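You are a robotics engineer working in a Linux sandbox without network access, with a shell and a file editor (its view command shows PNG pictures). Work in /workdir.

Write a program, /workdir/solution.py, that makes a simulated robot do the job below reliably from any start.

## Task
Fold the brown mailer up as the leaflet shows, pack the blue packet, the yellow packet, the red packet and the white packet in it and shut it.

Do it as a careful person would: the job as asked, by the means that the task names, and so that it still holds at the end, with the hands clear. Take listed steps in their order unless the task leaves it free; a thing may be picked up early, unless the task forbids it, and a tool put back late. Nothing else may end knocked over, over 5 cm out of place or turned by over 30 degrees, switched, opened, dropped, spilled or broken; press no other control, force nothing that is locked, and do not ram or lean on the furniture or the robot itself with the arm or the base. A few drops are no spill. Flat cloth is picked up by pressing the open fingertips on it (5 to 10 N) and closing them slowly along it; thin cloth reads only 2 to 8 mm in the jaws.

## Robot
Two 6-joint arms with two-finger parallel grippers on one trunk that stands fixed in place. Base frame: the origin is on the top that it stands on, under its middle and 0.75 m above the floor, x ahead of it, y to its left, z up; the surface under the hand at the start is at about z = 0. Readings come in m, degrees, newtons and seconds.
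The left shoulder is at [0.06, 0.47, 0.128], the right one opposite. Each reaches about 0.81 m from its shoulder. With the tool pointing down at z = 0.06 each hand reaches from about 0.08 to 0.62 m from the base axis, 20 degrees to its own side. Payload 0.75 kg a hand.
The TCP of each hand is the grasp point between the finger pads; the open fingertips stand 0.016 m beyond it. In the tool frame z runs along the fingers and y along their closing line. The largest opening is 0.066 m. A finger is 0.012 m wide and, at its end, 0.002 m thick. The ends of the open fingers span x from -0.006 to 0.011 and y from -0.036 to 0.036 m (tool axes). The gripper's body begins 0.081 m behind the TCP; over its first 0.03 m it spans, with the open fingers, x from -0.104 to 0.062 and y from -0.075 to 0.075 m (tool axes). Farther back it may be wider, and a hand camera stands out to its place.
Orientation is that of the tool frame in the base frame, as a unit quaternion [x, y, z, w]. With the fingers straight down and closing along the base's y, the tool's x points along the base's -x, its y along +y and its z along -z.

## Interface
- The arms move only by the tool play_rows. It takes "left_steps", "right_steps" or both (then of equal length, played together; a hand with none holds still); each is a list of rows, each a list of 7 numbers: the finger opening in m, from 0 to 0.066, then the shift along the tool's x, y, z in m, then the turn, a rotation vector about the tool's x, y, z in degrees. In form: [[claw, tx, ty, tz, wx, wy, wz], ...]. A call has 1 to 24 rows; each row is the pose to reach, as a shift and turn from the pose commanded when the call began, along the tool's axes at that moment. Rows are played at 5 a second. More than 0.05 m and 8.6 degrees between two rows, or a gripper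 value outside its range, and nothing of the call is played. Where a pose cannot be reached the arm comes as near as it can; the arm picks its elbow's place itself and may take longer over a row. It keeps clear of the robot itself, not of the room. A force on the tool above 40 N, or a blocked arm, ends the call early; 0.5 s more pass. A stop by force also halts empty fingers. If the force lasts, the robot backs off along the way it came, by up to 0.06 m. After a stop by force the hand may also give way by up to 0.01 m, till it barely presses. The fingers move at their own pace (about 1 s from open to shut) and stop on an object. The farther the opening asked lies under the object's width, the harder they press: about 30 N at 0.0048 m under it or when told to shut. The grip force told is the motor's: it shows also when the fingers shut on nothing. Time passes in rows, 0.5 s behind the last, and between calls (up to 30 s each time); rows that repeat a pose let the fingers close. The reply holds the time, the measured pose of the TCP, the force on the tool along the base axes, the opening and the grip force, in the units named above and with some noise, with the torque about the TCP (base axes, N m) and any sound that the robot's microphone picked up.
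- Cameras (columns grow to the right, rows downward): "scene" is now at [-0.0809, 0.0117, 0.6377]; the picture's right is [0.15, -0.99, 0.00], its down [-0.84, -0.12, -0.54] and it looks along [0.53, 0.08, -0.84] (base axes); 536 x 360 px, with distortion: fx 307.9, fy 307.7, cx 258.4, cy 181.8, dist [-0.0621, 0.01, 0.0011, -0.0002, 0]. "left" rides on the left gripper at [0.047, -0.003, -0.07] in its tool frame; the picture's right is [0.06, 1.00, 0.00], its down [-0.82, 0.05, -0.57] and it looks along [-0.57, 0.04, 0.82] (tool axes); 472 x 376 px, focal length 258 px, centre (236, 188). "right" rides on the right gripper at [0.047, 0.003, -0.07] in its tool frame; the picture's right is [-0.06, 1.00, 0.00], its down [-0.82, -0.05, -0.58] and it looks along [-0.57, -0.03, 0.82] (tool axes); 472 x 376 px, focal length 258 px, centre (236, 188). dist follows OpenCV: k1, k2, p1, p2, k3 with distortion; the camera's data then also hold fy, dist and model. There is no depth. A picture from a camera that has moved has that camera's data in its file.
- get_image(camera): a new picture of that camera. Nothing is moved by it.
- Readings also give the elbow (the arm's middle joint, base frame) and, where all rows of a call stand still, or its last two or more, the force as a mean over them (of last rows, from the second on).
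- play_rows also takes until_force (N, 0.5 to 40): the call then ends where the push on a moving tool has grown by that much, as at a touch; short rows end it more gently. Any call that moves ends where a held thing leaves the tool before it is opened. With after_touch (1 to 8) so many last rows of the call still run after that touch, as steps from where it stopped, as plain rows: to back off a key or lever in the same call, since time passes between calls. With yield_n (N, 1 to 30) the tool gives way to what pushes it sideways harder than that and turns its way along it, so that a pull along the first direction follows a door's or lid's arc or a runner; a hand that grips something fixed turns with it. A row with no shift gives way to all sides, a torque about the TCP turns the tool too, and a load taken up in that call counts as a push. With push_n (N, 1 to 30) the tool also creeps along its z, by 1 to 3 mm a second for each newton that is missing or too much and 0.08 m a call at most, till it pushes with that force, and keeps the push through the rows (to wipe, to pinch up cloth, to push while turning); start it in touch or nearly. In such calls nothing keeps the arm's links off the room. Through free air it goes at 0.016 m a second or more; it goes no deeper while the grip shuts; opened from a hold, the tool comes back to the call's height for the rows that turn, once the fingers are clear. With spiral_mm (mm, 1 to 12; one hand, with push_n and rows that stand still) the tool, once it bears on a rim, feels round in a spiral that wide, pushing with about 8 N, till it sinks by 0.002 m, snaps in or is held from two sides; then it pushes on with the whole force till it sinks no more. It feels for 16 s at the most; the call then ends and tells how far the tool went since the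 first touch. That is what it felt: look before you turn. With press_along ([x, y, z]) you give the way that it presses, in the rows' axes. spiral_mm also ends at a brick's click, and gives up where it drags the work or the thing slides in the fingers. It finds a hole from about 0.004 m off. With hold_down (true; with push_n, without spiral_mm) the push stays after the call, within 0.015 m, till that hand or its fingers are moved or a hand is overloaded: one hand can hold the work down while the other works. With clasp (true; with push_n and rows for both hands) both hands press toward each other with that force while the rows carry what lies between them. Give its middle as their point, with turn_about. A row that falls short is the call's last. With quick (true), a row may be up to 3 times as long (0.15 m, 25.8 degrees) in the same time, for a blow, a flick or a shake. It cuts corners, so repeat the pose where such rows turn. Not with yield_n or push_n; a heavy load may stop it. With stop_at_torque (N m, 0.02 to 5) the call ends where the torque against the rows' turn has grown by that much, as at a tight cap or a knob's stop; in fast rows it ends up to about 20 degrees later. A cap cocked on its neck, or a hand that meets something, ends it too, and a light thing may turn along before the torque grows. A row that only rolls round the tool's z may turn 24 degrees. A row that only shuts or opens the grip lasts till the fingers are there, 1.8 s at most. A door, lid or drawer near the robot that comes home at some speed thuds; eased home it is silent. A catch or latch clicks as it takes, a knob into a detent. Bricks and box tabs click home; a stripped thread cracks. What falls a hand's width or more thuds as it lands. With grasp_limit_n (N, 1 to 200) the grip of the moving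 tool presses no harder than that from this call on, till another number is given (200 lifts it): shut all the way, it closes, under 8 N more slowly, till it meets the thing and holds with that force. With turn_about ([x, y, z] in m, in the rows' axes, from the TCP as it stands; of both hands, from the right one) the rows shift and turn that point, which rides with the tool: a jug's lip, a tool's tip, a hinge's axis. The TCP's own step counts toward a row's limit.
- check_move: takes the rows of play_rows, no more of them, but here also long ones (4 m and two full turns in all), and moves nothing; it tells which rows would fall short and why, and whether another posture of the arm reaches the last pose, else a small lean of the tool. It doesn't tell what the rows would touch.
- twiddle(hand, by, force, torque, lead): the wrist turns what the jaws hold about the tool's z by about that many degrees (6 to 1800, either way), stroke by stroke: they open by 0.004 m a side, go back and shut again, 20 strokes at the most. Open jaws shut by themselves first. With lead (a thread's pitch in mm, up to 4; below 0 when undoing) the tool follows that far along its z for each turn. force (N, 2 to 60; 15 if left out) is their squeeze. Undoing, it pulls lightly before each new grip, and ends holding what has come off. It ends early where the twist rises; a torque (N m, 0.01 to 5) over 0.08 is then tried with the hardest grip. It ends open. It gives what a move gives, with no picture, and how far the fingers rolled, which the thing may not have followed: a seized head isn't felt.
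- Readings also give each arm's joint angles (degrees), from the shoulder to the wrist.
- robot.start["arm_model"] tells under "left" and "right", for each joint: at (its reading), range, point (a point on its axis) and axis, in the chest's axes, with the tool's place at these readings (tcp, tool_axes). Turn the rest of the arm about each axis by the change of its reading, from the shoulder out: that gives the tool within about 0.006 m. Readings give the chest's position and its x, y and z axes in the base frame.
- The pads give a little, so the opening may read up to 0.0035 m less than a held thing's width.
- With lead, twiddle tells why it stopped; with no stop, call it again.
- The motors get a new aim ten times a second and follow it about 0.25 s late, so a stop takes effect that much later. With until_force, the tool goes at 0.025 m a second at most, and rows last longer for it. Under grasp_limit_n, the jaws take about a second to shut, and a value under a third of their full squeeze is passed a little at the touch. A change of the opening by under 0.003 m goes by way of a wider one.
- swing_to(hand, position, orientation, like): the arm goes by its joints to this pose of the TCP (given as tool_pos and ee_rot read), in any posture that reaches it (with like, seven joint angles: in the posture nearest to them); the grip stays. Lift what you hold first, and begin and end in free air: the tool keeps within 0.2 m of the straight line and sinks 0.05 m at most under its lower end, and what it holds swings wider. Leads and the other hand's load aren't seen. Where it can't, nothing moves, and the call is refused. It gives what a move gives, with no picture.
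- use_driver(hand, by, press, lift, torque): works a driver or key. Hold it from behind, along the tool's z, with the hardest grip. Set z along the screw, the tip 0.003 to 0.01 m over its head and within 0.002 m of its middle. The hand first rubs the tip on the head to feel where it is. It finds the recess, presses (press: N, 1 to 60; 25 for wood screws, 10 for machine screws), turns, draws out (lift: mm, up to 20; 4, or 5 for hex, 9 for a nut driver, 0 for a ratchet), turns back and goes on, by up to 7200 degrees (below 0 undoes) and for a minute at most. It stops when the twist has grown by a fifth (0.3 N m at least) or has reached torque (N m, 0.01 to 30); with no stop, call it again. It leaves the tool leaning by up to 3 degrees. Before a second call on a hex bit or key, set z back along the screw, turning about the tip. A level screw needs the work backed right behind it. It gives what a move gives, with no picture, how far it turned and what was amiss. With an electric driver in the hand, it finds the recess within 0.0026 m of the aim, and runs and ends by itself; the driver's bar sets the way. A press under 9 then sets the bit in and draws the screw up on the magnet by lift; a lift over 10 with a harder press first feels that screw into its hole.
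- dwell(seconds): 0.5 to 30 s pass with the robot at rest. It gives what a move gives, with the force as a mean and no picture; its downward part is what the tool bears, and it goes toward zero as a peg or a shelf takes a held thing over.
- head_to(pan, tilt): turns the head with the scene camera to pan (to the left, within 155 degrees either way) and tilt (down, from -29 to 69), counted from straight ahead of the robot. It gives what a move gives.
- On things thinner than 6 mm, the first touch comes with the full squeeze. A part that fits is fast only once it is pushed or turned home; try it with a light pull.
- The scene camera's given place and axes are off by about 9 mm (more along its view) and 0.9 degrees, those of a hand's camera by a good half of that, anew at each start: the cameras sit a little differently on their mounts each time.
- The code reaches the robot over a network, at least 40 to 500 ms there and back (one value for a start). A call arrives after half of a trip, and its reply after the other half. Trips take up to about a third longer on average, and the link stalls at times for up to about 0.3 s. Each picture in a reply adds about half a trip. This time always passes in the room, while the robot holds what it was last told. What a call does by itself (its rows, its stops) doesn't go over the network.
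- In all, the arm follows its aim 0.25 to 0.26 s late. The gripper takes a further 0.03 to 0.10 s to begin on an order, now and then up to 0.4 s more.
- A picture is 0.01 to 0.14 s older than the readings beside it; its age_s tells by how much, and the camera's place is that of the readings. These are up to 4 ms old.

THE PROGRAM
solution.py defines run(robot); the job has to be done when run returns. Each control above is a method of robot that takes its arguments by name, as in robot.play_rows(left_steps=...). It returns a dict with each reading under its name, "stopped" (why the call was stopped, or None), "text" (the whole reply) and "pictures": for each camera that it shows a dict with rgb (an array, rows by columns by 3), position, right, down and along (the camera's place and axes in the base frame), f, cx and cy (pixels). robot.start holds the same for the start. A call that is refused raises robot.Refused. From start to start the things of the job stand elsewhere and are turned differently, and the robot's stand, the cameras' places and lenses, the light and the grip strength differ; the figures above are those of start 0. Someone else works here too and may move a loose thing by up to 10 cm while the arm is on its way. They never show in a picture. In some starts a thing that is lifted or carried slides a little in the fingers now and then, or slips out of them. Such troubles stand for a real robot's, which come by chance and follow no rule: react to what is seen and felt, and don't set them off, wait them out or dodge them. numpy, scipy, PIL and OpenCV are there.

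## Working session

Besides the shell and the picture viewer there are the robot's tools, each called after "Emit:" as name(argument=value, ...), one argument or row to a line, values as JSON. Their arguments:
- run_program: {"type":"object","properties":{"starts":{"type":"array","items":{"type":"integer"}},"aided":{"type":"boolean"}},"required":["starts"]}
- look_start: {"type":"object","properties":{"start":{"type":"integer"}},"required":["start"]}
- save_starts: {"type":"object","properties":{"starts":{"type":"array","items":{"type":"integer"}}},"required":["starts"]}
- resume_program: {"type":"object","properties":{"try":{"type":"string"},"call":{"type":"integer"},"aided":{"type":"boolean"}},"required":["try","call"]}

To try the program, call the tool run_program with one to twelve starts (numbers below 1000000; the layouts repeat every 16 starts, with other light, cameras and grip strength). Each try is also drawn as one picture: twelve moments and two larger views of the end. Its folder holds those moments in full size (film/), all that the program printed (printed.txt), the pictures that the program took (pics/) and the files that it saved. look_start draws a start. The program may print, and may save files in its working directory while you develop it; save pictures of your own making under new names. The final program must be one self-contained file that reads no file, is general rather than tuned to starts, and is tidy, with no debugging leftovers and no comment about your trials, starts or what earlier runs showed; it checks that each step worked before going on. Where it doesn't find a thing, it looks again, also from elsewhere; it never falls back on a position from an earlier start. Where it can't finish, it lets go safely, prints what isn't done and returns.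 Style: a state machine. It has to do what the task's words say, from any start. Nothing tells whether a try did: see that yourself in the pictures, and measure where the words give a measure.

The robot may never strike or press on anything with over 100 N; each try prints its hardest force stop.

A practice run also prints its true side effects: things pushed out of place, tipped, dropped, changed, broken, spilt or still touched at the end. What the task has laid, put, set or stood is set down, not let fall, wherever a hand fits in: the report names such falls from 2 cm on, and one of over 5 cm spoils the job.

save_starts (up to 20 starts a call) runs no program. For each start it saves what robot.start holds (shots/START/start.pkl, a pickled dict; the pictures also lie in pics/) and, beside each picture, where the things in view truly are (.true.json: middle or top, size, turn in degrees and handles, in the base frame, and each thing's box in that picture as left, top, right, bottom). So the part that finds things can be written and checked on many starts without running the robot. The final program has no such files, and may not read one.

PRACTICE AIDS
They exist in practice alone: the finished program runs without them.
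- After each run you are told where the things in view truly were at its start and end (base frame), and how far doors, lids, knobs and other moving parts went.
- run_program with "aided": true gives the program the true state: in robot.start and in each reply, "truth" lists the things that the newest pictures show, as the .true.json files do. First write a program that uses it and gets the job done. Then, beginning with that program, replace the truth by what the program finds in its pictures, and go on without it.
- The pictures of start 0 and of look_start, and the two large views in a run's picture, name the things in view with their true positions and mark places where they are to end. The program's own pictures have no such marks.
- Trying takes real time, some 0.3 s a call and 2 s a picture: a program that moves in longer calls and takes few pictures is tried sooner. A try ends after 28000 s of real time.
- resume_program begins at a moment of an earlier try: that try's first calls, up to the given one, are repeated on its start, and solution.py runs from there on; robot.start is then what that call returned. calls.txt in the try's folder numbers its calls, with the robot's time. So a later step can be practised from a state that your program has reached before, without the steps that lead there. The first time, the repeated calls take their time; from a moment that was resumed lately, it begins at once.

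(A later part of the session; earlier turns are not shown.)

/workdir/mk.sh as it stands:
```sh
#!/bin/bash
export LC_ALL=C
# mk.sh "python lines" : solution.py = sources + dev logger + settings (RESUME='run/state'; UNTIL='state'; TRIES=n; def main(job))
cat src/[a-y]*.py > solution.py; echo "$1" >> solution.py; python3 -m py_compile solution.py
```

View /workdir/v/a.png

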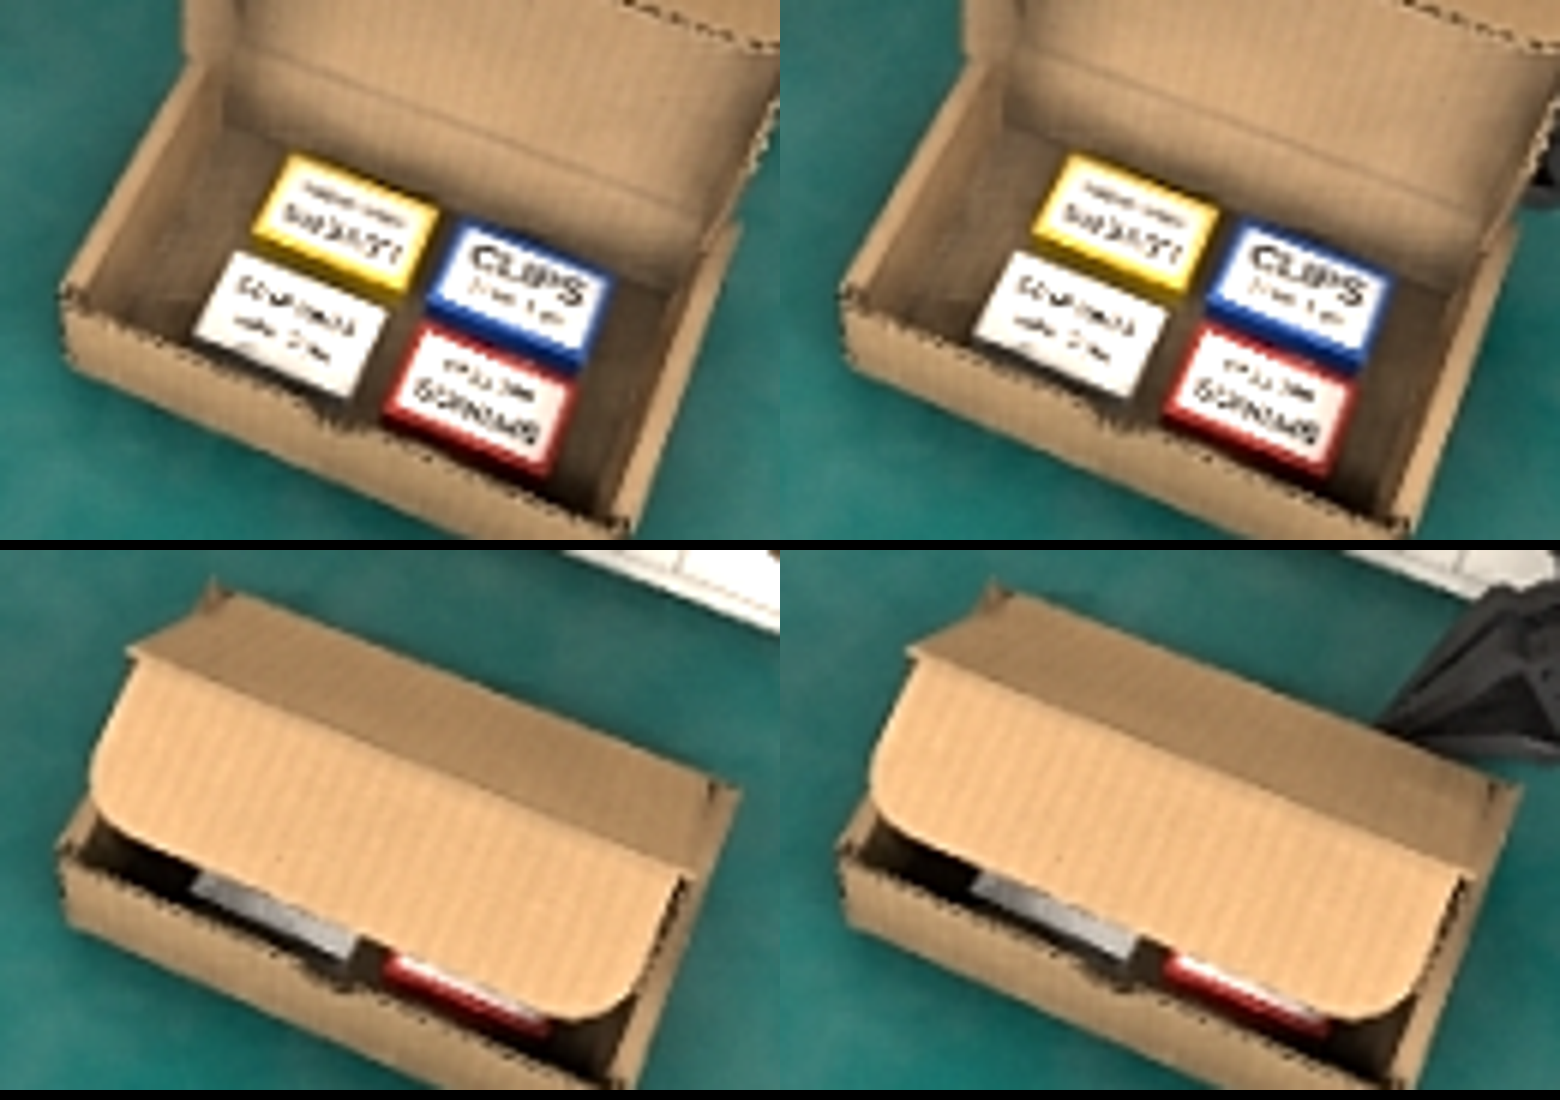

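```bash
cd /workdir && cat src/a_arm.py src/c_moves.py
```

```text
"""Folds the brown mailer as its leaflet shows, packs the four packets in it and shuts it.

The arms and cameras are first calibrated on the flat blank. From then on a jointed model of the mailer is fitted to the
pictures, and every move is laid out in that model's frame. The state machine, class Job, is at the end of the file.
"""

import itertools
import re
from collections import Counter, namedtuple
from contextlib import suppress

import cv2
import numpy as np
from scipy.optimize import least_squares
from scipy.spatial.transform import Rotation

# ---------------------------------------------------------------- geometry
# Lengths are in mm and angles in degrees; a frame is a 4 x 4 matrix.

HANDS = ('left', 'right')
X, Y, Z = np.eye(3)


def sin(a):
    return np.sin(np.radians(a))


def cos(a):
    return np.cos(np.radians(a))


def heading(v):
    return float(np.degrees(np.arctan2(v[1], v[0])))


def wrap(a, period=360):
    return (a + period / 2) % period - period / 2


def unit(v):
    return v / (np.linalg.norm(v, axis=-1, keepdims=True) + 1e-12)


def frame(shift=(0, 0, 0), turn=(0, 0, 0)):
    T = np.eye(4)
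    T[:3, :3] = cv2.Rodrigues(np.radians(np.array(turn, float)))[0]
    T[:3, 3] = shift
    return T


def rot(axis, angle):
    return frame(turn=axis * angle)


def flat(x, y, yaw):
    return frame((x, y, 0), Z * yaw)


def inv(T):
    return np.linalg.inv(T)


def at(T, points):
    return np.asarray(points, float) @ T[:3, :3].T + T[:3, 3]


def turn_of(T):
    return Rotation.from_matrix(T[:3, :3]).as_rotvec(degrees=True)


def blend(A, B, t):
    T = A @ frame(turn=turn_of(inv(A) @ B) * t)
    T[:3, 3] = A[:3, 3] + (B[:3, 3] - A[:3, 3]) * t
    return T


# ---------------------------------------------------------------- arms

UPPER_ARM, FOREARM, WRIST_TO_TIP, TCP_TO_TIP, ELBOW_CRANK = 305.9, 300.0, 215.7, 16.0, 11.22
SHOULDER = {'left': np.array([60, 470, 128.]), 'right': np.array([60, -470, 128.])}
MIRROR = {'left': np.array([-1, 1, 1, -1, 1, -1]), 'right': np.ones(6)}
STIFFNESS = np.array([1150, 5000, 4500, 1300, 1800, 400.])  # N mm per degree
OPEN, SHUT, FULL_SQUEEZE = 66.0, 1.0, 200

# A pose is that of the point midway between the fingertips; push is the force to exert there.
Step = namedtuple('Step', 'pose gap push', defaults=(None, (0, 0, 0)))


def links(hand, q):
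    """Frames after each joint; the last one is that of the fingertips."""
    waist = frame(SHOULDER[hand], Z * q[0])
    upper = waist @ rot(Y, q[1] + ELBOW_CRANK)
    fore = upper @ frame(Z * UPPER_ARM, Y * (q[2] - ELBOW_CRANK - 90))
    roll = fore @ frame(X * FOREARM, X * q[3])
    pitch = roll @ rot(Y, q[4])
    return waist, upper, fore, roll, pitch, pitch @ frame(X * WRIST_TO_TIP, X * q[5]) @ rot(Y, 90)


def forward(hand, q):
    return links(hand, q)[-1]


def inverse(hand, T):
    """Joint angles for a pose, elbow up and wrist bent down; None beyond reach."""
    w = at(T, -Z * WRIST_TO_TIP) - SHOULDER[hand]
    a, b, d = UPPER_ARM, FOREARM, np.linalg.norm(w)
    if d > a + b - 0.5:
        return None
    slope = np.arctan2(np.hypot(w[0], w[1]), w[2]) - np.arccos((a * a + d * d - b * b) / (2 * a * d))
    shoulder = np.degrees(slope) - ELBOW_CRANK
    elbow = 180 + ELBOW_CRANK - np.degrees(np.arccos((a * a + b * b - d * d) / (2 * a * b)))
    W = (rot(Z, heading(w)) @ rot(Y, shoulder + elbow - 90)).T @ T @ rot(Y, -90)
    wrist = np.arctan2(W[1, 0], -W[2, 0]), np.arccos(np.clip(W[0, 0], -1, 1)), np.arctan2(W[0, 1], W[0, 2])
    return np.array([heading(w), shoulder, elbow, *np.degrees(wrist)])


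def joint_axes(hand, q):
    """Each joint's axis, and the fingertips' velocity per radian of it."""
    frames = links(hand, q)
    axes = np.array([F[:3, k] for F, k in zip(frames, (2, 1, 1, 0, 1, 2))])
    return axes, np.cross(axes, frames[-1][:3, 3] - [F[:3, 3] for F in frames])


def droop(hand, q, way):
    """How far each joint rests from its aim, by gravity and by friction against the way it moves."""
    axes, _ = joint_axes(hand, q)
    load = axes @ np.cross(axes[5], -Z)
    upper, fore = sin(q[1] + ELBOW_CRANK), cos(q[1] + q[2] - 90)
    rising = np.array([-.14, -.78 + .28 * upper + .87 * fore, -.49 + .58 * fore + .05 * load[2],
                       -.18 + .51 * load[3], -.23 + .17 * load[4], -.24])
    falling = np.array([.14, .27 + 1.45 * upper + .8 * fore + .29 * load[1], .03 + .98 * fore + .09 * load[2],
                        .18 + .51 * load[3], .23 + .17 * load[4], .24])
    return (rising + falling) / 2 + way * (rising - falling) / 2


def rows_between(A, B, stride, twist):
    change = inv(A) @ B
    return int(max(np.linalg.norm(change[:3, 3]) / stride, np.linalg.norm(turn_of(change)) / twist)) + 1


class Trouble(Exception):
    """A step did not work out."""


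class Arm:
    """One arm: its calibration, where it is, and the pose that the robot was last told."""

    def __init__(self, hand, reply):
        self.hand, self.squeeze = hand, FULL_SQUEEZE
        self.load = None  # while it holds a packet: where that lay, and the hold on it
        self.offsets, self.shift, self.mount_error = np.zeros(6), np.zeros(3), np.zeros(6)
        self.read(reply)
        self.gap = min(self.width + 0.1, OPEN)
        self.mount = inv(self.reported) @ camera_frame(reply['pictures'][hand])
        self.resync()

    def read(self, reply):
        h = self.hand
        self.reported = frame(1000 * np.array(reply[h + '_tool_pos']),
                              Rotation.from_quat(reply[h + '_ee_rot']).as_rotvec(degrees=True)) @ frame(Z * TCP_TO_TIP)
        self.q = np.delete(reply[h + '_joint angles'], 2) * MIRROR[h]
        rest = self.reported[:3, 3] - forward(h, self.q)[:3, 3]
        self.q += np.degrees(np.linalg.pinv(joint_axes(h, self.q)[1].T) @ rest)
        self.force = np.array(reply.get(h + '_mean force', reply[h + '_force']))
        self.width = 1000 * reply[h + '_grip_width']

    def resync(self):
        self.told, self.way = self.reported, np.zeros(6)
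        self.goal, self.goal_q, self.push = self.pose, self.q.copy(), np.zeros(3)

    def true_pose(self, q):
        return frame(self.shift) @ forward(self.hand, q + self.offsets)

    def joints_for(self, pose):
        q = inverse(self.hand, frame(-self.shift) @ pose)
        return None if q is None else q - self.offsets

    def reaches(self, pose):
        q = self.joints_for(pose)
        return q is not None and np.all(q > [-170, -100, 32, -170, 12, -168]) and np.all(q < [170, 67, 174, 170, 122, 168])

    @property
    def pose(self):
        return self.true_pose(self.q)

    @property
    def tip(self):
        return self.pose[:3, 3]

    @property
    def camera(self):
        return self.pose @ self.mount @ frame(self.mount_error[:3], self.mount_error[3:])

    def calibrate(self, values):
        self.offsets, self.shift, self.mount_error = values[:6], values[6:9], values[9:]
        self.goal = self.true_pose(self.goal_q)

    def way_to(self, pose):
        """Poses on a straight line to the given one, but round the arm's own foot, that turn the way the wrist can."""
        q = self.joints_for(pose)
        if q is None:
            raise Trouble(f'the {self.hand} hand cannot reach {np.round(pose[:3, 3])}')
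        leans, rolls = [], []
        for T, joints in ((self.goal, self.goal_q), (pose, q)):
            leans.append(unit(np.cross(T[:3, 2], Z)) * np.degrees(np.arccos(np.clip(-T[2, 2], -1, 1))))
            rough = joints[0] - joints[3] - joints[5]
            rolls.append(rough + wrap(heading(-(frame(turn=-leans[-1]) @ T)[:3, 0]) - rough))
        points, leans, rolls = (np.linspace(*ends, 5) for ends in ((self.goal[:3, 3], pose[:3, 3]), leans, rolls))
        outward = (points - SHOULDER[self.hand]) * (1, 1, 0)
        radii = np.linalg.norm(outward, axis=1, keepdims=True)
        points += unit(outward) * np.maximum(min(*radii[0], *radii[-1], 200) - radii, 0)
        return [frame(point, tilt) @ lean(roll, 0) for point, tilt, roll in zip(points, leans, rolls)][1:]

    def subdivide(self, steps, stride, twist):
        """The path through the steps, cut into rows."""
        rows, last = [], Step(self.goal, self.gap, self.push)
        for step in steps:
            step = step if isinstance(step, Step) else Step(step)
            pace = OPEN if step.pose is None or np.array_equal(step.pose, last.pose) else 14
            step = Step(last.pose if step.pose is None else step.pose,
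                        last.gap if step.gap is None else step.gap, np.array(step.push, float))
            n = max(rows_between(last.pose, step.pose, stride, twist),
                    abs(step.gap - last.gap) / pace, np.linalg.norm(step.push - last.push) / 8)
            for t in np.linspace(0, 1, int(np.ceil(n)) + 1)[1:]:
                rows.append(Step(blend(last.pose, step.pose, t), last.gap + (step.gap - last.gap) * t,
                                 last.push + (step.push - last.push) * t))
            last = step
        return rows

    def aim(self, step):
        """The pose to tell the robot so that the fingertips truly get to the step."""
        q = self.joints_for(step.pose)
        if q is None:
            raise Trouble(f'the {self.hand} hand cannot reach {np.round(step.pose[:3, 3])}')
        self.way = np.clip(self.way + (q - self.goal_q) / 0.1, -1, 1)
        self.goal, self.gap, self.push, self.goal_q = *step, q
        strain = joint_axes(self.hand, q)[1] @ step.push / STIFFNESS
        return forward(self.hand, q - droop(self.hand, q, self.way) + strain)

    def row(self, aim, gap):
        tcp = frame(-Z * TCP_TO_TIP)
        change = inv(self.told @ tcp) @ aim @ tcp
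        return [float(v) for v in (np.clip(gap, 0, OPEN) / 1000, *change[:3, 3] / 1000, *turn_of(change))]


def camera_frame(picture):
    T = frame(1000 * np.array(picture['position']))
    T[:3, :3] = Rotation.from_matrix(np.column_stack([picture[k] for k in ('right', 'down', 'along')])).as_matrix()
    return T


class Rig:
    """The robot, driven in true fingertip poses."""

    def __init__(self, robot):
        self.robot = robot
        self.left, self.right = (Arm(h, robot.start) for h in HANDS)
        self.arms = {'left': self.left, 'right': self.right}
        self.head_error = np.zeros(6)
        self.gains = dict.fromkeys(('scene', *HANDS), np.ones(3))
        self.heard = ''

    def take(self, reply):
        for arm in self.arms.values():
            arm.read(reply)
        self.heard += reply['text']

    def swing(self, arm, pose=None):
        """Goes to the pose by the joints, which also ends any doubt about what the robot was told."""
        if pose is not None:
            arm.told = arm.aim(Step(pose, arm.gap, np.zeros(3)))
        self.take(self.robot.swing_to(hand=arm.hand, position=(at(arm.told, -Z * TCP_TO_TIP) / 1000).tolist(),
                                      orientation=Rotation.from_matrix(arm.told[:3, :3]).as_quat().tolist(),
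                                      like=np.insert(arm.goal_q * MIRROR[arm.hand], 2, 0).tolist()))

    def move(self, arm, *steps, **options):
        return self.play({arm: steps}, **options)

    def play(self, paths, speed=130, twist=6.0, carrying=False, squeeze=FULL_SQUEEZE):
        """Moves the arms along their paths together."""
        options = {'grasp_limit_n': squeeze} if any(arm.squeeze != squeeze for arm in paths) else {}
        steps = [arm.subdivide(path, speed / 5, twist) for arm, path in paths.items()]
        rows, last = [], [arm.told for arm in paths]
        for k in range(max(map(len, steps))):
            now = [path[min(k, len(path) - 1)] for path in steps]
            aims = [arm.aim(step) for arm, step in zip(paths, now)]
            parts = max(rows_between(a, b, 46, 8.4) for a, b in zip(last, aims))
            rows += [[(blend(a, b, (i + 1) / parts), step.gap) for a, b, step in zip(last, aims, now)] for i in range(parts)]
            last = aims
        while rows:
            call = dict(zip(paths, zip(*rows[:24])))
            reply = self.robot.play_rows(**{arm.hand + '_steps': [arm.row(*r) for r in call[arm]] for arm in paths}, **options)
            self.take(reply)
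            for arm in paths:
                arm.squeeze = squeeze
            trouble = reply['stopped'] or 'out of reach' in reply['text'] and 'a pose was out of reach'
            slip = re.search(r'row (\d+).*left the tool', trouble or '')
            if trouble and (carrying or not slip):
                for arm in paths:
                    arm.resync()
                for arm in self.arms.values():
                    self.swing(arm, arm.pose if arm in paths else None)
                raise Trouble(trouble)
            done = min(int(slip[1]) if slip else 24, len(rows))
            for arm, (aim, _) in zip(paths, rows[done - 1]):
                arm.told = aim
            for arm in self.arms.values() if slip else ():
                self.swing(arm)
            rows = rows[done:]

    def look(self, camera):
        picture = self.robot.get_image(camera=camera)['pictures'][camera]
        picture = dict(picture, name=camera, gain=self.gains[camera])
        if camera == 'scene':
            return View(picture, camera_frame(picture) @ frame(self.head_error[:3], self.head_error[3:]))
        arm = self.arms[camera]
        return View(picture, arm.camera, arm)


def lean(azimuth, tilt, roll=0):
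    """Fingers pointing down, then tilted toward the azimuth; with no roll they close along a level line."""
    return rot(Z, azimuth) @ rot(Y, 180 - tilt) @ rot(Z, roll)


def grip(point, turn, across=0):
    """The pose that has the point at the fingertips, so far along their closing line."""
    return frame(point) @ turn @ frame((-3, -across, 0))


# ---------------------------------------------------------------- plain moves

WAIT = Step(None)
REST = {'left': grip((290, 430, 200), lean(-20, 0)), 'right': grip((260, -250, 200), lean(45, 0))}
SURVEY_POSES = {
    'left': [((240, 330, 170), -60, 0, 0), ((290, 280, 130), -130, 14, -30), ((330, 230, 150), 180, 12, -25),
             ((250, 150, 110), -60, 22, -45), ((230, 230, 140), 40, 14, 0), ((200, 300, 100), -10, 18, 0)],
    'right': [((230, -20, 170), 75, 22, 0), ((260, 50, 120), 105, 20, -35), ((190, 20, 90), 70, 5, -35),
              ((250, -10, 110), 45, 18, 45), ((220, 110, 110), 75, 35, 15), ((220, -150, 130), 95, 12, 0)]}


def require(condition, complaint):
    if not condition:
        raise Trouble(complaint)


def raised(pose, height):
    return frame(Z * height) @ pose


def above(pose, level):
    return raised(pose, max(level - pose[2, 3], 0))


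def backed(pose, distance):
    return pose @ frame(-Z * distance)


def hand_at(rig, side):
    return rig.right if side > 0 else rig.left


def tool(side, point, azimuth, tilt, housing, across=0):
    """A pose at the mailer's right side or its mirror image: the fingers lean to the azimuth, and the gripper's
    large housing stands out toward the heading given for it."""
    mirror = 0 if side > 0 else 180
    return grip(np.multiply(point, (side, 1, 1)), lean(mirror + side * azimuth, tilt, side * (azimuth - housing)), side * across)


def travel(rig, arm, pose, gap=None, level=0):
    """Goes up to the level and then straight to the pose."""
    if arm.goal[2, 3] < level - 1:
        rig.move(arm, above(arm.goal, level), speed=200)
    rig.move(arm, *[Step(p, gap) for p in arm.way_to(pose)], speed=220, twist=8)


def hover(rig, arm, pose, gap, level):
    """Goes up to the level, across, and down to just above the pose."""
    travel(rig, arm, above(pose, level), gap, level)
    rig.move(arm, raised(pose, 10), speed=200)


def trim(rig, arm):
    """Makes up for what the arm has come to rest off its goal."""
    goal = arm.goal[:3, 3]
    for _ in range(2):
        if np.linalg.norm(goal - arm.tip) > 3:
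            rig.move(arm, frame(np.clip(0.6 * (goal - arm.tip), -4, 4)) @ arm.goal)


def feel_down(rig, arm, pose):
    """Lowers the fingertips until they bear on something; returns how far above the pose that is."""
    rig.move(arm, raised(pose, 1), speed=40)
    for depth in range(1, 13, 2):
        before = arm.tip[2]
        if arm.force[2] < 14:
            rig.move(arm, raised(pose, -depth))
        if before - arm.tip[2] < 1:
            return arm.tip[2] - pose[2, 3]
    raise Trouble('the fingertips found nothing to bear on')


def press(rig, arm, pose, level=60, force=24):
    """Sets the shut fingertips down at the pose and leaves them pressing there."""
    hover(rig, arm, pose, SHUT, level)
    feel_down(rig, arm, pose)
    for _ in range(5):
        if arm.force[2] > force - 3:
            return
        rig.move(arm, Step(None, None, arm.push - Z * min(force - arm.force[2], 12) * 0.8))


def withdraw(rig, arm, distance, gap=None):
    """Backs out along the fingers."""
    rig.move(arm, Step(None, gap), WAIT, backed(arm.goal, distance))


def retire(rig, box, side):
    """Takes a hand that is free of the mailer to its place of rest: round the lid, or over it where that is tight."""
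    arm = hand_at(rig, side)
    short = 190 - side * at(inv(box), arm.tip)[0]
    if short > 0 and side < 0 and box[1, 3] > 160:
        travel(rig, arm, above(REST[arm.hand], 280), level=280)
    elif short > 0:
        rig.move(arm, frame(side * short * box[:3, 0]) @ arm.goal, speed=200)
    travel(rig, arm, REST[arm.hand], level=90)


def survey_arms(rig, survey):
    """Calibrates the arms by pictures of the flat blank from several sides."""
    for hand, arm in rig.arms.items():
        views = []
        for point, *turn in SURVEY_POSES[hand]:
            travel(rig, arm, grip(point, lean(*turn)), OPEN)
            views.append(rig.look(hand))
            if survey.add(views[-1], 60 if survey.count(arm) < 2 else 0) and survey.count(arm) < 4:
                survey.solve()
        survey.fingers[hand] = views[0], match_fingers(views, arm.mount, arm.width)
        travel(rig, arm, REST[hand])
        require(survey.count(arm) >= 3, f'the {hand} hand did not see enough of the blank')
    require(survey.solve() < 1, 'the pictures of the blank do not agree')
```

```bash
cd /workdir && cat src/bc_track.py src/bd_table.py
```

```text
# ---------------------------------------------------------------- the mailer while it is folded

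CREASES = list(PANELS)[1:]
CLOSED_EDGES = {'floor': (0, 1, 2, 3), 'back': (1, 3), 'lid': (0, 1, 2, 3), 'outer': (1, 3), 'top': (0, 1, 2, 3)}


def kind(name):
    return name if isinstance(name, str) else name[0]


def panel_edges():
    """Points round all panels: the panel's number, place, direction, outward normal, and whether the card is cut there."""
    rows = []
    for number, (name, panel) in enumerate(PANELS.items()):
        corners = np.array([(x, y, CARD / 2) for x, y in panel.outline])
        sense = np.sign(cv2.contourArea(np.float32(panel.outline), oriented=True))
        for k, ends in enumerate(zip(corners, np.roll(corners, -1, 0))):
            cut = k not in CLOSED_EDGES.get(kind(name), (4,) if name == 'front' else (len(corners) - 1,))
            rows += [(number, p, t, sense * np.cross(t, Z), cut and abs(p[0]) != 104) for p, t in zip(*along_edges(ends))]
    return [np.array(column) for column in zip(*rows)]


def panel_bounds():
    """Each panel as the space between lines in 16 directions."""
    directions = np.array([(cos(a), sin(a)) for a in np.arange(0, 360, 22.5)])
    return directions, np.array([(panel.outline @ directions.T).max(0) for panel in PANELS.values()])


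RIM_PANEL, RIM_POINTS, RIM_TANGENTS, RIM_OUTWARD, RIM_CUT = panel_edges()
BOUND_DIRECTIONS, BOUNDS = panel_bounds()


def state_frames(state):
    return np.array(list(panel_frames(flat(*state[:3]), dict(zip(CREASES, state[3:]))).values()))


def placed(frames, points):
    return np.einsum('nij,nj->ni', frames[:, :3, :3], points) + frames[:, :3, 3]


def crossings(frames, eye, points):
    """Where the sight lines to the points meet each panel: 1 is at the point, infinity nowhere."""
    back = inv(frames)
    start = (back[:, :3, :3] @ eye + back[:, :3, 3])[:, None]
    rays = (points - eye) @ back[:, :3, :3].transpose(0, 2, 1)
    t = (CARD / 2 - start[..., 2]) / (rays[..., 2] + 1e-9)
    hits = start[..., :2] + t[..., None] * rays[..., :2]
    return np.where(np.all(hits @ BOUND_DIRECTIONS.T <= BOUNDS[:, None], -1), t, np.inf)


class Sight:
    """Compares a scene picture with states of the mailer: x, y, yaw and the angles of its creases.

    The evidence is its outline against the background and, where card lies before card, the flutes in cut edges."""

    def __init__(self, view, hidden):
        self.view = view
        self.shown = np.array([name not in hidden for name in PANELS])[RIM_PANEL]
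        self.tone = cv2.GaussianBlur(view.card - np.maximum(view.mat, view.pale), (0, 0), 1)
        self.warmth = cv2.GaussianBlur(view.rgb[..., 0] - view.rgb[..., 2], (0, 0), 0.7)
        light = np.log(view.rgb[..., :2].sum(2) + 30)
        detail = np.abs(cv2.GaussianBlur(light, (0, 0), 0.6) - cv2.GaussianBlur(light, (0, 0), 1.4))
        within = cv2.erode(cv2.morphologyEx(view.card, cv2.MORPH_CLOSE, np.ones((5, 5))), np.ones((5, 5)))
        detail = cv2.GaussianBlur(detail, (0, 0), 1.0)
        self.detail = detail / np.median(detail[within > 0]) * within
        self.flutes = np.clip((self.detail - 4) / 3, -1, 1) * within

    def edges(self, state):
        """Model points, their pixels and normals, and which of them are outline and which inner cut edges."""
        view, frames = self.view, state_frames(state)
        own, eye = frames[RIM_PANEL], view.camera[:3, 3]
        points = placed(own, RIM_POINTS)
        aside = unit(np.cross(placed(own, RIM_POINTS + RIM_TANGENTS) - points, points - eye))
        outward = placed(own, RIM_POINTS + RIM_OUTWARD) - points
        aside *= np.where(np.sum(aside * outward, 1) < 0, -1, 1)[:, None]
        local = RIM_POINTS + np.outer(np.sign(np.sum(aside * own[:, :3, 2], 1)), Z * CARD / 2)
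        others = np.arange(len(frames))[:, None] != RIM_PANEL
        outline = self.shown.copy()
        for gap in (6, 3, 0.3):
            covered = np.isfinite(crossings(frames, eye, (placed(own, local) + gap * aside)[outline]))
            outline[outline] = ~(covered & others[:, outline]).any(0)
        inner = self.shown & RIM_CUT & ~outline & (np.sum(outward * unit(eye - points), 1) > 0.3)
        inner[inner] = (crossings(frames, eye, points[inner]) > 0.995).all(0)
        local[inner] = RIM_POINTS[inner]
        points = placed(own, local)
        pixels = view.project(points)
        return local, pixels, unit(view.project(points + aside) - pixels), outline, inner

    def score(self, state, shifts=np.zeros((1, 2))):
        _, pixels, normals, outline, inner = self.edges(state)
        within, without = (sample(self.tone, (pixels + side * 2.2 * normals)[outline] + shifts[:, None]) for side in (-1, 1))
        fits = np.maximum(within, 0) * np.maximum(-without, 0) + np.minimum(within, 0) - np.maximum(without, 0)
        return fits.sum(1) + (sample(self.flutes, pixels + shifts[:, None]) * inner).sum(1)

    def search_place(self, state, reach, leans):
        """Tries other places and turns, each with the back wall leaning by so much more or less."""
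        shifts = np.array(list(itertools.product(np.arange(-reach, reach + 1, 2.0 if reach < 20 else 3.0), repeat=2)))
        turned = [state + np.r_[0, 0, turn, [change * (name == 'back') for name in CREASES]]
                  for turn in np.arange(-reach, reach + 1, 4) / 2 for change in leans]
        scores = np.array([self.score(s, shifts) for s in turned])
        k, j = np.unravel_index(scores.argmax(), scores.shape)
        middle = np.r_[state[:2], 50]
        scale = self.view.project(middle + np.array([X, Y])) - self.view.project(middle)
        return np.r_[state[:2] + shifts[j] @ np.linalg.inv(scale), turned[k][2:]]

    def search_angle(self, state, name, angles):
        """Takes another angle for the crease only if that fits clearly better."""
        k = 3 + CREASES.index(name)
        tried = [np.r_[state[:k], a, state[k + 1:]] for a in np.r_[state[k], angles]]
        return max(tried, key=lambda s: self.score(s)[0] - min(abs(s[k] - state[k]) / 5, 4))

    def refine(self, state, spread):
        prior = state
        for reach in (6, 3, 2):
            local, pixels, normals, outline, inner = self.edges(state)
            n = normals[:, None]
            line = pixels[:, None] + np.arange(-reach, reach + .1, .25)[:, None] * n
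            drop = sample(self.warmth, line - n) - sample(self.warmth, line + n)
            drop *= (sample(self.tone, line - 2.5 * n) > .3) * (sample(self.tone, line + 3 * n) < -.5) * outline[:, None]
            detail = sample(self.detail, line)
            strength = drop / 3 + detail * (inner & (detail.min(1) > 0))[:, None]
            found = strength.max(1) > 4
            targets = line[np.arange(len(line)), strength.argmax(1)][found]
            weights = np.where(outline, 1, 0.4)[found]

            def errors(s):
                points = placed(state_frames(s)[RIM_PANEL[found]], local[found])
                e = np.sum((self.view.project(points) - targets) * normals[found], 1)
                return np.r_[weights * e / np.sqrt(1 + (e / reach * 3) ** 2), (s - prior) / spread]

            state = least_squares(errors, state, method='lm', max_nfev=4 * len(state), ftol=1e-3).x
        return state


LOCKED = {'front ear': 89.6, 'back ear': 89.6, 'outer': 89.6, 'top': 85, 'inner': 95}
LID_STATES = (90, 90), (80, 95), (70, 100), (62, 46), (54, 46), (44, 55), (32, 58), (20, 58), (8, 58)


class Mailer:
    """Where the mailer is and how far it is folded, kept up to date from scene pictures."""

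    def __init__(self, rig, place):
        self.rig, self.box = rig, place
        self.angles, self.fixed = dict.fromkeys(CREASES, 0.0), set()

    @property
    def hinge(self):
        return lid_frame(self.angles['back'], self.angles['lid'])

    def lock(self, side):
        """Notes that a side is finished. The first one settles the front wall, the second one the back wall too."""
        angles = {'back' if self.fixed else 'front': 86, **{(part, side): angle for part, angle in LOCKED.items()}}
        self.angles.update(angles)
        self.fixed.update(angles)

    @property
    def state(self):
        return np.r_[self.box[:2, 3], heading(self.box[:3, 0]), list(self.angles.values())]

    def sight(self, view):
        return Sight(view, [name for name in self.fixed if kind(name) in ('front ear', 'back ear', 'inner')])

    def inspect(self, view, expected):
        """Measures some creases in a hand camera's picture, where the scene camera cannot tell them."""
        self.angles.update(expected)
        sight, state = self.sight(view), self.state
        for _ in range(2):
            state = sight.search_place(state, 8, (0,))
            for name in expected:
                state = sight.search_angle(state, name, np.arange(-10, 112, 3))
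        state = sight.refine(state, np.r_[3, 3, 1, [0.1 if name in self.fixed else 4 for name in CREASES]])
        self.angles.update({name: state[3 + CREASES.index(name)] for name in expected})

    def inspect_lid(self, view):
        """Tells from the outline in a picture from the side whether the lid is shut, ajar, or has sprung open."""
        def fit(angles):
            state = np.r_[self.state[:3], [angles.get(name, 90) for name in CREASES]]
            for reach in (16, 8):
                state = sight.search_place(state, reach, (0,))
            state = sight.refine(state, np.r_[10, 10, 4, [0.1] * len(CREASES)])
            return sight.score(state)[0] / sight.edges(state)[3].sum()

        sight = self.sight(view)
        self.angles.update(max((dict(lid=lid, flap=flap) for lid, flap in LID_STATES), key=fit))

    def look(self, expected=()):
        """Measures the mailer anew. Creases with an expected angle, and the lid of the finished tray, may be anywhere."""
        self.angles.update(expected)
        loose = ['lid', *expected] if 'back' in self.fixed else expected
        sight, before = self.sight(self.rig.look('scene')), self.state
        leans = (0,) if self.fixed or self.angles['back'] < 8 else (-12, -8, -4, 0, 4, 8)
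        found = []
        for state, handicap in ((before, 0), (sight.search_place(before, 60, (0,)), 12)):
            for _ in range(2):
                state = sight.search_place(state, 8, leans)
                for name in loose:
                    state = sight.search_angle(state, name, np.arange(-20, 112, 3 if name == 'back' else 6))
            spread = [0.1 if name in self.fixed else 4 if abs(a) > 8 or name in loose else 0.4
                      for name, a in zip(CREASES, state[3:])]
            state = sight.refine(state, np.r_[30, 30, 10, spread])
            found.append((sight.score(state)[0] - handicap, state))
        score, state = max(found, key=lambda entry: entry[0])
        if score < 70:
            raise Trouble('the mailer cannot be made out')
        self.box, self.angles = flat(*state[:3]), dict(zip(CREASES, state[3:]))
        return self.box

    def recheck(self, *names):
        return self.look({name: self.angles[name] for name in names})


# ---------------------------------------------------------------- the table

COLOURS = ('blue', 'yellow', 'red', 'white')
PACKET, LABEL = np.array([65, 42, 16.]), np.array([59, 36, 16.])
CELL = 3.0
GROUND = np.stack(np.meshgrid(np.arange(-30, 720, CELL), np.arange(-390, 720, CELL), [0.], indexing='ij'), -1)[:, :, 0]


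def plan_of(view, image, height=0):
    """The image as it would look from straight above if all in it lay at that height."""
    points = GROUND + Z * height
    ahead = unit(points - view.camera[:3, 3]) @ view.camera[:3, 2] > 0.6
    return sample(image, view.project(points)) * ahead


def cell_of(point):
    return tuple(np.clip(np.int32(np.round((point[:2] - GROUND[0, 0, :2]) / CELL)), 0, np.array(GROUND.shape[:2]) - 1))


def rectangle(size):
    return np.array([(1, -1, 2), (1, 1, 2), (-1, 1, 2), (-1, -1, 2), (1, -1, 2)]) * size / 2


def grown(mask, distance):
    return cv2.distanceTransform(np.uint8(~mask), cv2.DIST_L2, 5) * CELL <= distance


def bare_mat(view):
    """Where nothing lies on the mat, not even a thing of its own hue."""
    green = cv2.GaussianBlur(view.rgb[..., 1], (0, 0), 0.7)
    usual = cv2.GaussianBlur(green * view.mat, (0, 0), 20) / (cv2.GaussianBlur(view.mat, (0, 0), 20) + 1e-6)
    return plan_of(view, view.mat * (green < 1.35 * usual)) > 0.6


def packet_colour(view, place):
    """The colour of the rim and the sides, judged against the white of the label."""
    def colours(*sizes):
        return sample(view.rgb, view.project(at(place, np.vstack([along_edges(rectangle(size), 2)[0] for size in sizes])))) + 8

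    r, g, b = (colours(PACKET - (2, 2, 0), PACKET - (0, 0, 7)) / np.percentile(colours(LABEL - (14, 14, 0)), 75, axis=0)).T
    tints = {'blue': b - np.maximum(r, g), 'red': r - 1.2 * g, 'yellow': g - np.abs(r - g) - 1.1 * b}
    strengths = {'white': 0.05, **{colour: np.percentile(tint, 75) for colour, tint in tints.items()}}
    return max(strengths, key=strengths.get)


def fit_packet(view, place, colour, shade=0):
    """Fits the edges of the label, or of all of the white packet. Returns the place and how well it fits, up to 1."""
    points, tangents = along_edges(rectangle(PACKET if colour == 'white' else LABEL), 3, 4)
    outward = np.cross(tangents, Z)
    if colour == 'white':
        points[np.sum((at(inv(place), view.camera[:3, 3]) - points) * outward, 1) > 0, 2] = shade
    light = np.log(cv2.morphologyEx(cv2.GaussianBlur(view.rgb.min(2), (0, 0), 0.6), cv2.MORPH_CLOSE, np.ones((3, 3))) + 30)
    scale = view.picture['f'] / np.linalg.norm(view.camera[:3, 3] - place[:3, 3])
    for reach in np.array([8, 4, 3]) * scale + 1:
        pixels, normals = view.normals(at(place, points), tangents @ place[:3, :3].T, outward @ place[:3, :3].T)
        n = normals[:, None]
        line = pixels[:, None] + np.linspace(-reach, reach, 41)[:, None] * n
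        drop = sample(light, line - max(scale, .7) * n) - sample(light, line + max(scale, .7) * n)
        found = drop.max(1) > 0.13
        if found.mean() < 0.5:
            return place, 0
        match = Match(points[found], line[np.arange(len(line)), drop.argmax(1)][found], normals[found])
        fit = least_squares(lambda a: np.r_[misfit(view, match, inv(place @ flat(*a[:3])) @ view.camera) + a[3],
                                            a / (30, 30, 30, 2)], np.zeros(4), loss='cauchy', f_scale=reach / 4)
        place = place @ flat(*fit.x[:3])
    oversize = max(abs(fit.x[3] - 0.5) - 0.6 - scale, 0) / scale
    return place, np.sum(np.abs(fit.fun[:-4]) < 1.2 * scale + .3) / len(points) - oversize / 5


def find_packets(view, guesses=(), shade=0):
    """The places of the packets in view, by colour. Guesses are further places to try; their sides are dark up to shade."""
    rgb = cv2.GaussianBlur(view.rgb, (0, 0), 0.7)
    white = np.float32((rgb.min(2) > 75) & (rgb.min(2) > 0.66 * rgb.max(2)))
    plan = cv2.morphologyEx(plan_of(view, white, PACKET[2]), cv2.MORPH_CLOSE, np.ones((5, 5)))
    around, yaws, scores = GROUND[:41, :41] - GROUND[20, 20], np.arange(0, 180, 10), []
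    for yaw in yaws:
        beyond = (np.abs(at(rot(Z, -yaw), around)) - LABEL / 2)[..., :2].max(2)
        label, ring = beyond < -1, (beyond > 4) & (beyond < 16)
        scores.append(cv2.filter2D(plan, -1, np.float32(label / label.sum() - ring / ring.sum())))
    scores, candidates, found = np.array(scores), list(guesses), []
    while scores.max() > 0.4 and len(candidates) < 18:
        k, i, j = np.unravel_index(scores.argmax(), scores.shape)
        candidates.append(flat(*GROUND[i, j, :2], yaws[k]))
        scores[:, np.linalg.norm(GROUND - GROUND[i, j], axis=2) < 38] = 0
    for place in candidates:
        colour = packet_colour(view, fit_packet(view, place, None)[0])
        starts = (0, 0, 0), (0, 0, -20), (0, 0, 20), (0, 0, 90), (-11, 0, 0), (11, 0, 0), (0, -9, 0), (0, 9, 0)
        place, share = max((fit_packet(view, place @ flat(*start), colour, shade) for start in starts), key=lambda fit: fit[1])
        found.append((share, colour, place))
    return {colour: place for share, colour, place in sorted(found, key=lambda entry: entry[0])
            if share > (0.77 if colour == 'white' else 0.7)}


LEAFLET = np.array([420, 193, 265.])


class Room:
    """What the hands must keep off: the wall behind the table, the leaflet's stand and the robot's own pole."""

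    def __init__(self, view):
        mat = plan_of(view, view.mat)
        self.wall = np.percentile(np.max(GROUND[..., 0] * (mat > .5), 0), 85) + 8
        tone = cv2.GaussianBlur(np.where(view.mat, -1, view.pale), (0, 0), 1.5)
        points, tangents = along_edges(np.array([(-.5, -.25, .5), (-.5, -.5, 0), (.2, -.5, 0)]) * LEAFLET, 12)
        outward = np.cross(tangents, unit(np.array([0, -LEAFLET[2], LEAFLET[1] / 2])))
        spots, best = np.array(list(itertools.product(range(400, 650, 5), range(-250, 100, 5), [0])))[:, None], -np.inf
        for yaw in range(-110, -69, 2):
            within, without = (sample(tone, view.project(at(rot(Z, yaw), points + band * outward) + spots)) for band in (-7, 7))
            scores = np.minimum(within, -without).mean(1)
            if scores.max() > best:
                best, self.leaflet = scores.max(), frame(spots[scores.argmax(), 0], Z * yaw)

    def clearance(self, points):
        u, v, z = np.abs(at(inv(self.leaflet), points)).T
        leaflet = np.maximum(u - LEAFLET[0] / 2, v - LEAFLET[1] / 2 * (1 - z / LEAFLET[2]))
        return min(leaflet.min(), self.wall - points[:, 0].max(), np.hypot(*points[:, :2].T).min() - 42)
```

```bash
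cd /workdir && ./mk.sh "TRIES=4"
```

```text
(no output)
```

Emit:
run_program(
  starts=[90063,80063],
  aided=true,
)

```text
start 90063: the program ran to its end; ended at 1190 s after 511 calls; force stops 0; side effects: none; picture: runs/099_start90063/film.png
truly, at the start (base frame, m): brown mailer middle [0.113, 0.271, 0.002], turned -114.0 degrees; blue packet middle [0.507, 0.444, 0.008], turned 68.0 degrees; brown mailer inside top [0.117, 0.269, 0.003], turned -114.0 degrees; yellow packet middle [0.285, -0.062, 0.008], turned 77.0 degrees; red packet middle [0.463, 0.311, 0.008], turned 150.0 degrees; white packet middle [0.357, 0.074, 0.011], turned -104.0 degrees; brown mailer right lid wing middle [0.242, 0.08, 0.002], turned to 0.0 degrees (shut 90.0, open 0.0); brown mailer left back ear middle [0.257, 0.354, 0.002], turned to 0.0 degrees (shut 90.0, open 0.0); brown mailer left lid wing middle [0.342, 0.3, 0.002], turned to 0.0 degrees (shut 90.0, open 0.0); brown mailer tuck flap middle [0.375, 0.152, 0.002], turned to -0.0 degrees (shut 90.0, open 0.0); brown mailer right back ear middle [0.146, 0.108, 0.002], turned to 0.0 degrees (shut 90.0, open 0.0); leaflet middle [0.525, -0.052, 0.133], turned -92.0 degrees; brown mailer lid middle [0.291, 0.191, 0.002], turned to -0.0 degrees (shut 90.0, open 0.0); brown mailer left wall top middle [0.186, 0.43, 0.002], turned to 0.0 degrees (shut 90.0, open 0.0); brown mailer left inner wall middle [0.2, 0.462, 0.002], turned to 0.0 degrees (shut 90.0, open 0.0); wide steel spring middle [0.2, -0.185, 0.01], turned -70.0 degrees
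truly, at the end (base frame, m): white neck cover middle [0.275, -0.21, 0.007], turned -78.0 degrees; wide steel spring middle [0.2, -0.185, 0.01], turned -70.0 degrees; black grip pad middle [0.195, -0.255, 0.004], turned -105.0 degrees; large grey hook middle [0.301, -0.326, 0.005], turned -10.0 degrees; brown mailer right wall top middle [0.233, -0.025, 0.064], turned to 91.1 degrees (shut 90.0, open 0.0); blue hanger jaw middle [0.074, -0.243, 0.012], turned -96.0 degrees; white hanger lever middle [0.094, -0.166, 0.004], turned -85.0 degrees; brown mailer right outer wall middle [0.233, -0.029, 0.033], turned to 89.6 degrees (shut 90.0, open 0.0); brown mailer left wall top middle [0.246, 0.185, 0.065], turned to 90.2 degrees (shut 90.0, open 0.0); brown mailer right inner wall middle [0.233, -0.022, 0.033], turned to 88.2 degrees (shut 90.0, open 0.0); brown mailer left outer wall middle [0.246, 0.188, 0.033], turned to 89.6 degrees (shut 90.0, open 0.0); brown mailer left inner wall middle [0.246, 0.181, 0.033], turned to 89.2 degrees (shut 90.0, open 0.0); brown mailer left lid wing middle [0.245, 0.176, 0.039], turned to 91.4 degrees (shut 90.0, open 0.0); teal dryer arm middle [0.475, 0.598, 0.008], turned -173.0 degrees; grey end stop middle [0.02, -0.34, 0.007], turned -100.0 degrees; leaflet middle [0.525, -0.052, 0.133], turned -92.0 degrees
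truly, parts that move: brown mailer right lid wing turns from 90 (shut) to 0 (open) degrees: 0 at the start, 0 to 172 on the way, 90.7 at the end; brown mailer left back ear turns from 90 (shut) to 0 (open) degrees: 0 at the start, -1.2 to 170.8 on the way, 89.6 at the end; brown mailer left lid wing turns from 90 (shut) to 0 (open) degrees: 0 at the start, 0 to 172 on the way, 91.4 at the end; brown mailer tuck flap turns from 90 (shut) to 0 (open) degrees: -0 at the start, -1.7 to 118.9 on the way, 88.7 at the end; brown mailer right back ear turns from 90 (shut) to 0 (open) degrees: 0 at the start, -33.4 to 165.4 on the way, 89.6 at the end; brown mailer lid turns from 90 (shut) to 0 (open) degrees: -0 at the start, -2.9 to 90.8 on the way, 90.8 at the end; brown mailer left wall top turns from 90 (shut) to 0 (open) degrees: 0 at the start, 0 to 94.9 on the way, 90.2 at the end; brown mailer left inner wall turns from 90 (shut) to 0 (open) degrees: 0 at the start, 0 to 109.1 on the way, 89.2 at the end

start 80063: the program ran to its end; ended at 1165 s after 510 calls; force stops 0; side effects: none; picture: runs/099_start80063/film.png
truly, at the start (base frame, m): brown mailer middle [0.113, 0.271, 0.002], turned -114.0 degrees; blue packet middle [0.507, 0.444, 0.008], turned 68.0 degrees; brown mailer inside top [0.117, 0.269, 0.003], turned -114.0 degrees; yellow packet middle [0.285, -0.062, 0.008], turned 77.0 degrees; red packet middle [0.463, 0.311, 0.008], turned 150.0 degrees; white packet middle [0.357, 0.074, 0.011], turned -104.0 degrees; leaflet middle [0.494, -0.51, 0.133], turned -90.0 degrees; large grey hook middle [0.301, -0.326, 0.005], turned -10.0 degrees; brown mailer left inner wall middle [0.2, 0.462, 0.002], turned to 0.0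 degrees (shut 90.0, open 0.0); brown mailer left back ear middle [0.257, 0.354, 0.002], turned to 0.0 degrees (shut 90.0, open 0.0); brown mailer left wall top middle [0.186, 0.43, 0.002], turned to 0.0 degrees (shut 90.0, open 0.0); brown mailer left lid wing middle [0.342, 0.3, 0.002], turned to 0.0 degrees (shut 90.0, open 0.0); teal dryer arm middle [0.475, 0.598, 0.008], turned -173.0 degrees; brown mailer left outer wall middle [0.171, 0.399, 0.002], turned to 0.0 degrees (shut 90.0, open 0.0); white neck cover middle [0.275, -0.21, 0.007], turned -78.0 degrees; black grip pad middle [0.195, -0.255, 0.004], turned -105.0 degrees
truly, at the end (base frame, m): white neck cover middle [0.275, -0.21, 0.007], turned -78.0 degrees; wide steel spring middle [0.2, -0.185, 0.01], turned -70.0 degrees; black grip pad middle [0.195, -0.255, 0.004], turned -105.0 degrees; large grey hook middle [0.301, -0.326, 0.005], turned -10.0 degrees; brown mailer right wall top middle [0.23, -0.024, 0.064], turned to 93.5 degrees (shut 90.0, open 0.0); blue hanger jaw middle [0.074, -0.243, 0.012], turned -96.0 degrees; white hanger lever middle [0.094, -0.166, 0.004], turned -85.0 degrees; brown mailer left wall top middle [0.242, 0.186, 0.064], turned to 91.3 degrees (shut 90.0, open 0.0); brown mailer right outer wall middle [0.229, -0.027, 0.033], turned to 89.6 degrees (shut 90.0, open 0.0); brown mailer right inner wall middle [0.23, -0.02, 0.033], turned to 85.8 degrees (shut 90.0, open 0.0); brown mailer right lid wing middle [0.23, -0.016, 0.039], turned to 90.7 degrees (shut 90.0, open 0.0); brown mailer left outer wall middle [0.242, 0.189, 0.033], turned to 89.6 degrees (shut 90.0, open 0.0); brown mailer left inner wall middle [0.241, 0.182, 0.033], turned to 88.0 degrees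 (shut 90.0, open 0.0); brown mailer left lid wing middle [0.241, 0.178, 0.039], turned to 90.5 degrees (shut 90.0, open 0.0); teal dryer arm middle [0.475, 0.598, 0.008], turned -173.0 degrees; grey end stop middle [0.02, -0.34, 0.007], turned -100.0 degrees
truly, parts that move: brown mailer left inner wall turns from 90 (shut) to 0 (open) degrees: 0 at the start, 0 to 110.5 on the way, 88 at the end; brown mailer left back ear turns from 90 (shut) to 0 (open) degrees: 0 at the start, -1.3 to 169.6 on the way, 89.6 at the end; brown mailer left wall top turns from 90 (shut) to 0 (open) degrees: 0 at the start, 0 to 97.4 on the way, 91.3 at the end; brown mailer left lid wing turns from 90 (shut) to 0 (open) degrees: 0 at the start, 0 to 172 on the way, 90.5 at the end; brown mailer left outer wall turns from 90 (shut) to 0 (open) degrees: 0 at the start, 0 to 90.4 on the way, 89.6 at the end; brown mailer back wall turns from 90 (shut) to 0 (open) degrees: -0 at the start, -0.6 to 140.4 on the way, 91.2 at the end; brown mailer lid turns from 90 (shut) to 0 (open) degrees: -0 at the start, -1.5 to 90.8 on the way, 90.8 at the end; brown mailer tuck flap turns from 90 (shut) to 0 (open) degrees: -0 at the start, -1.4 to 118.5 on the way, 88.7 at the end
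```

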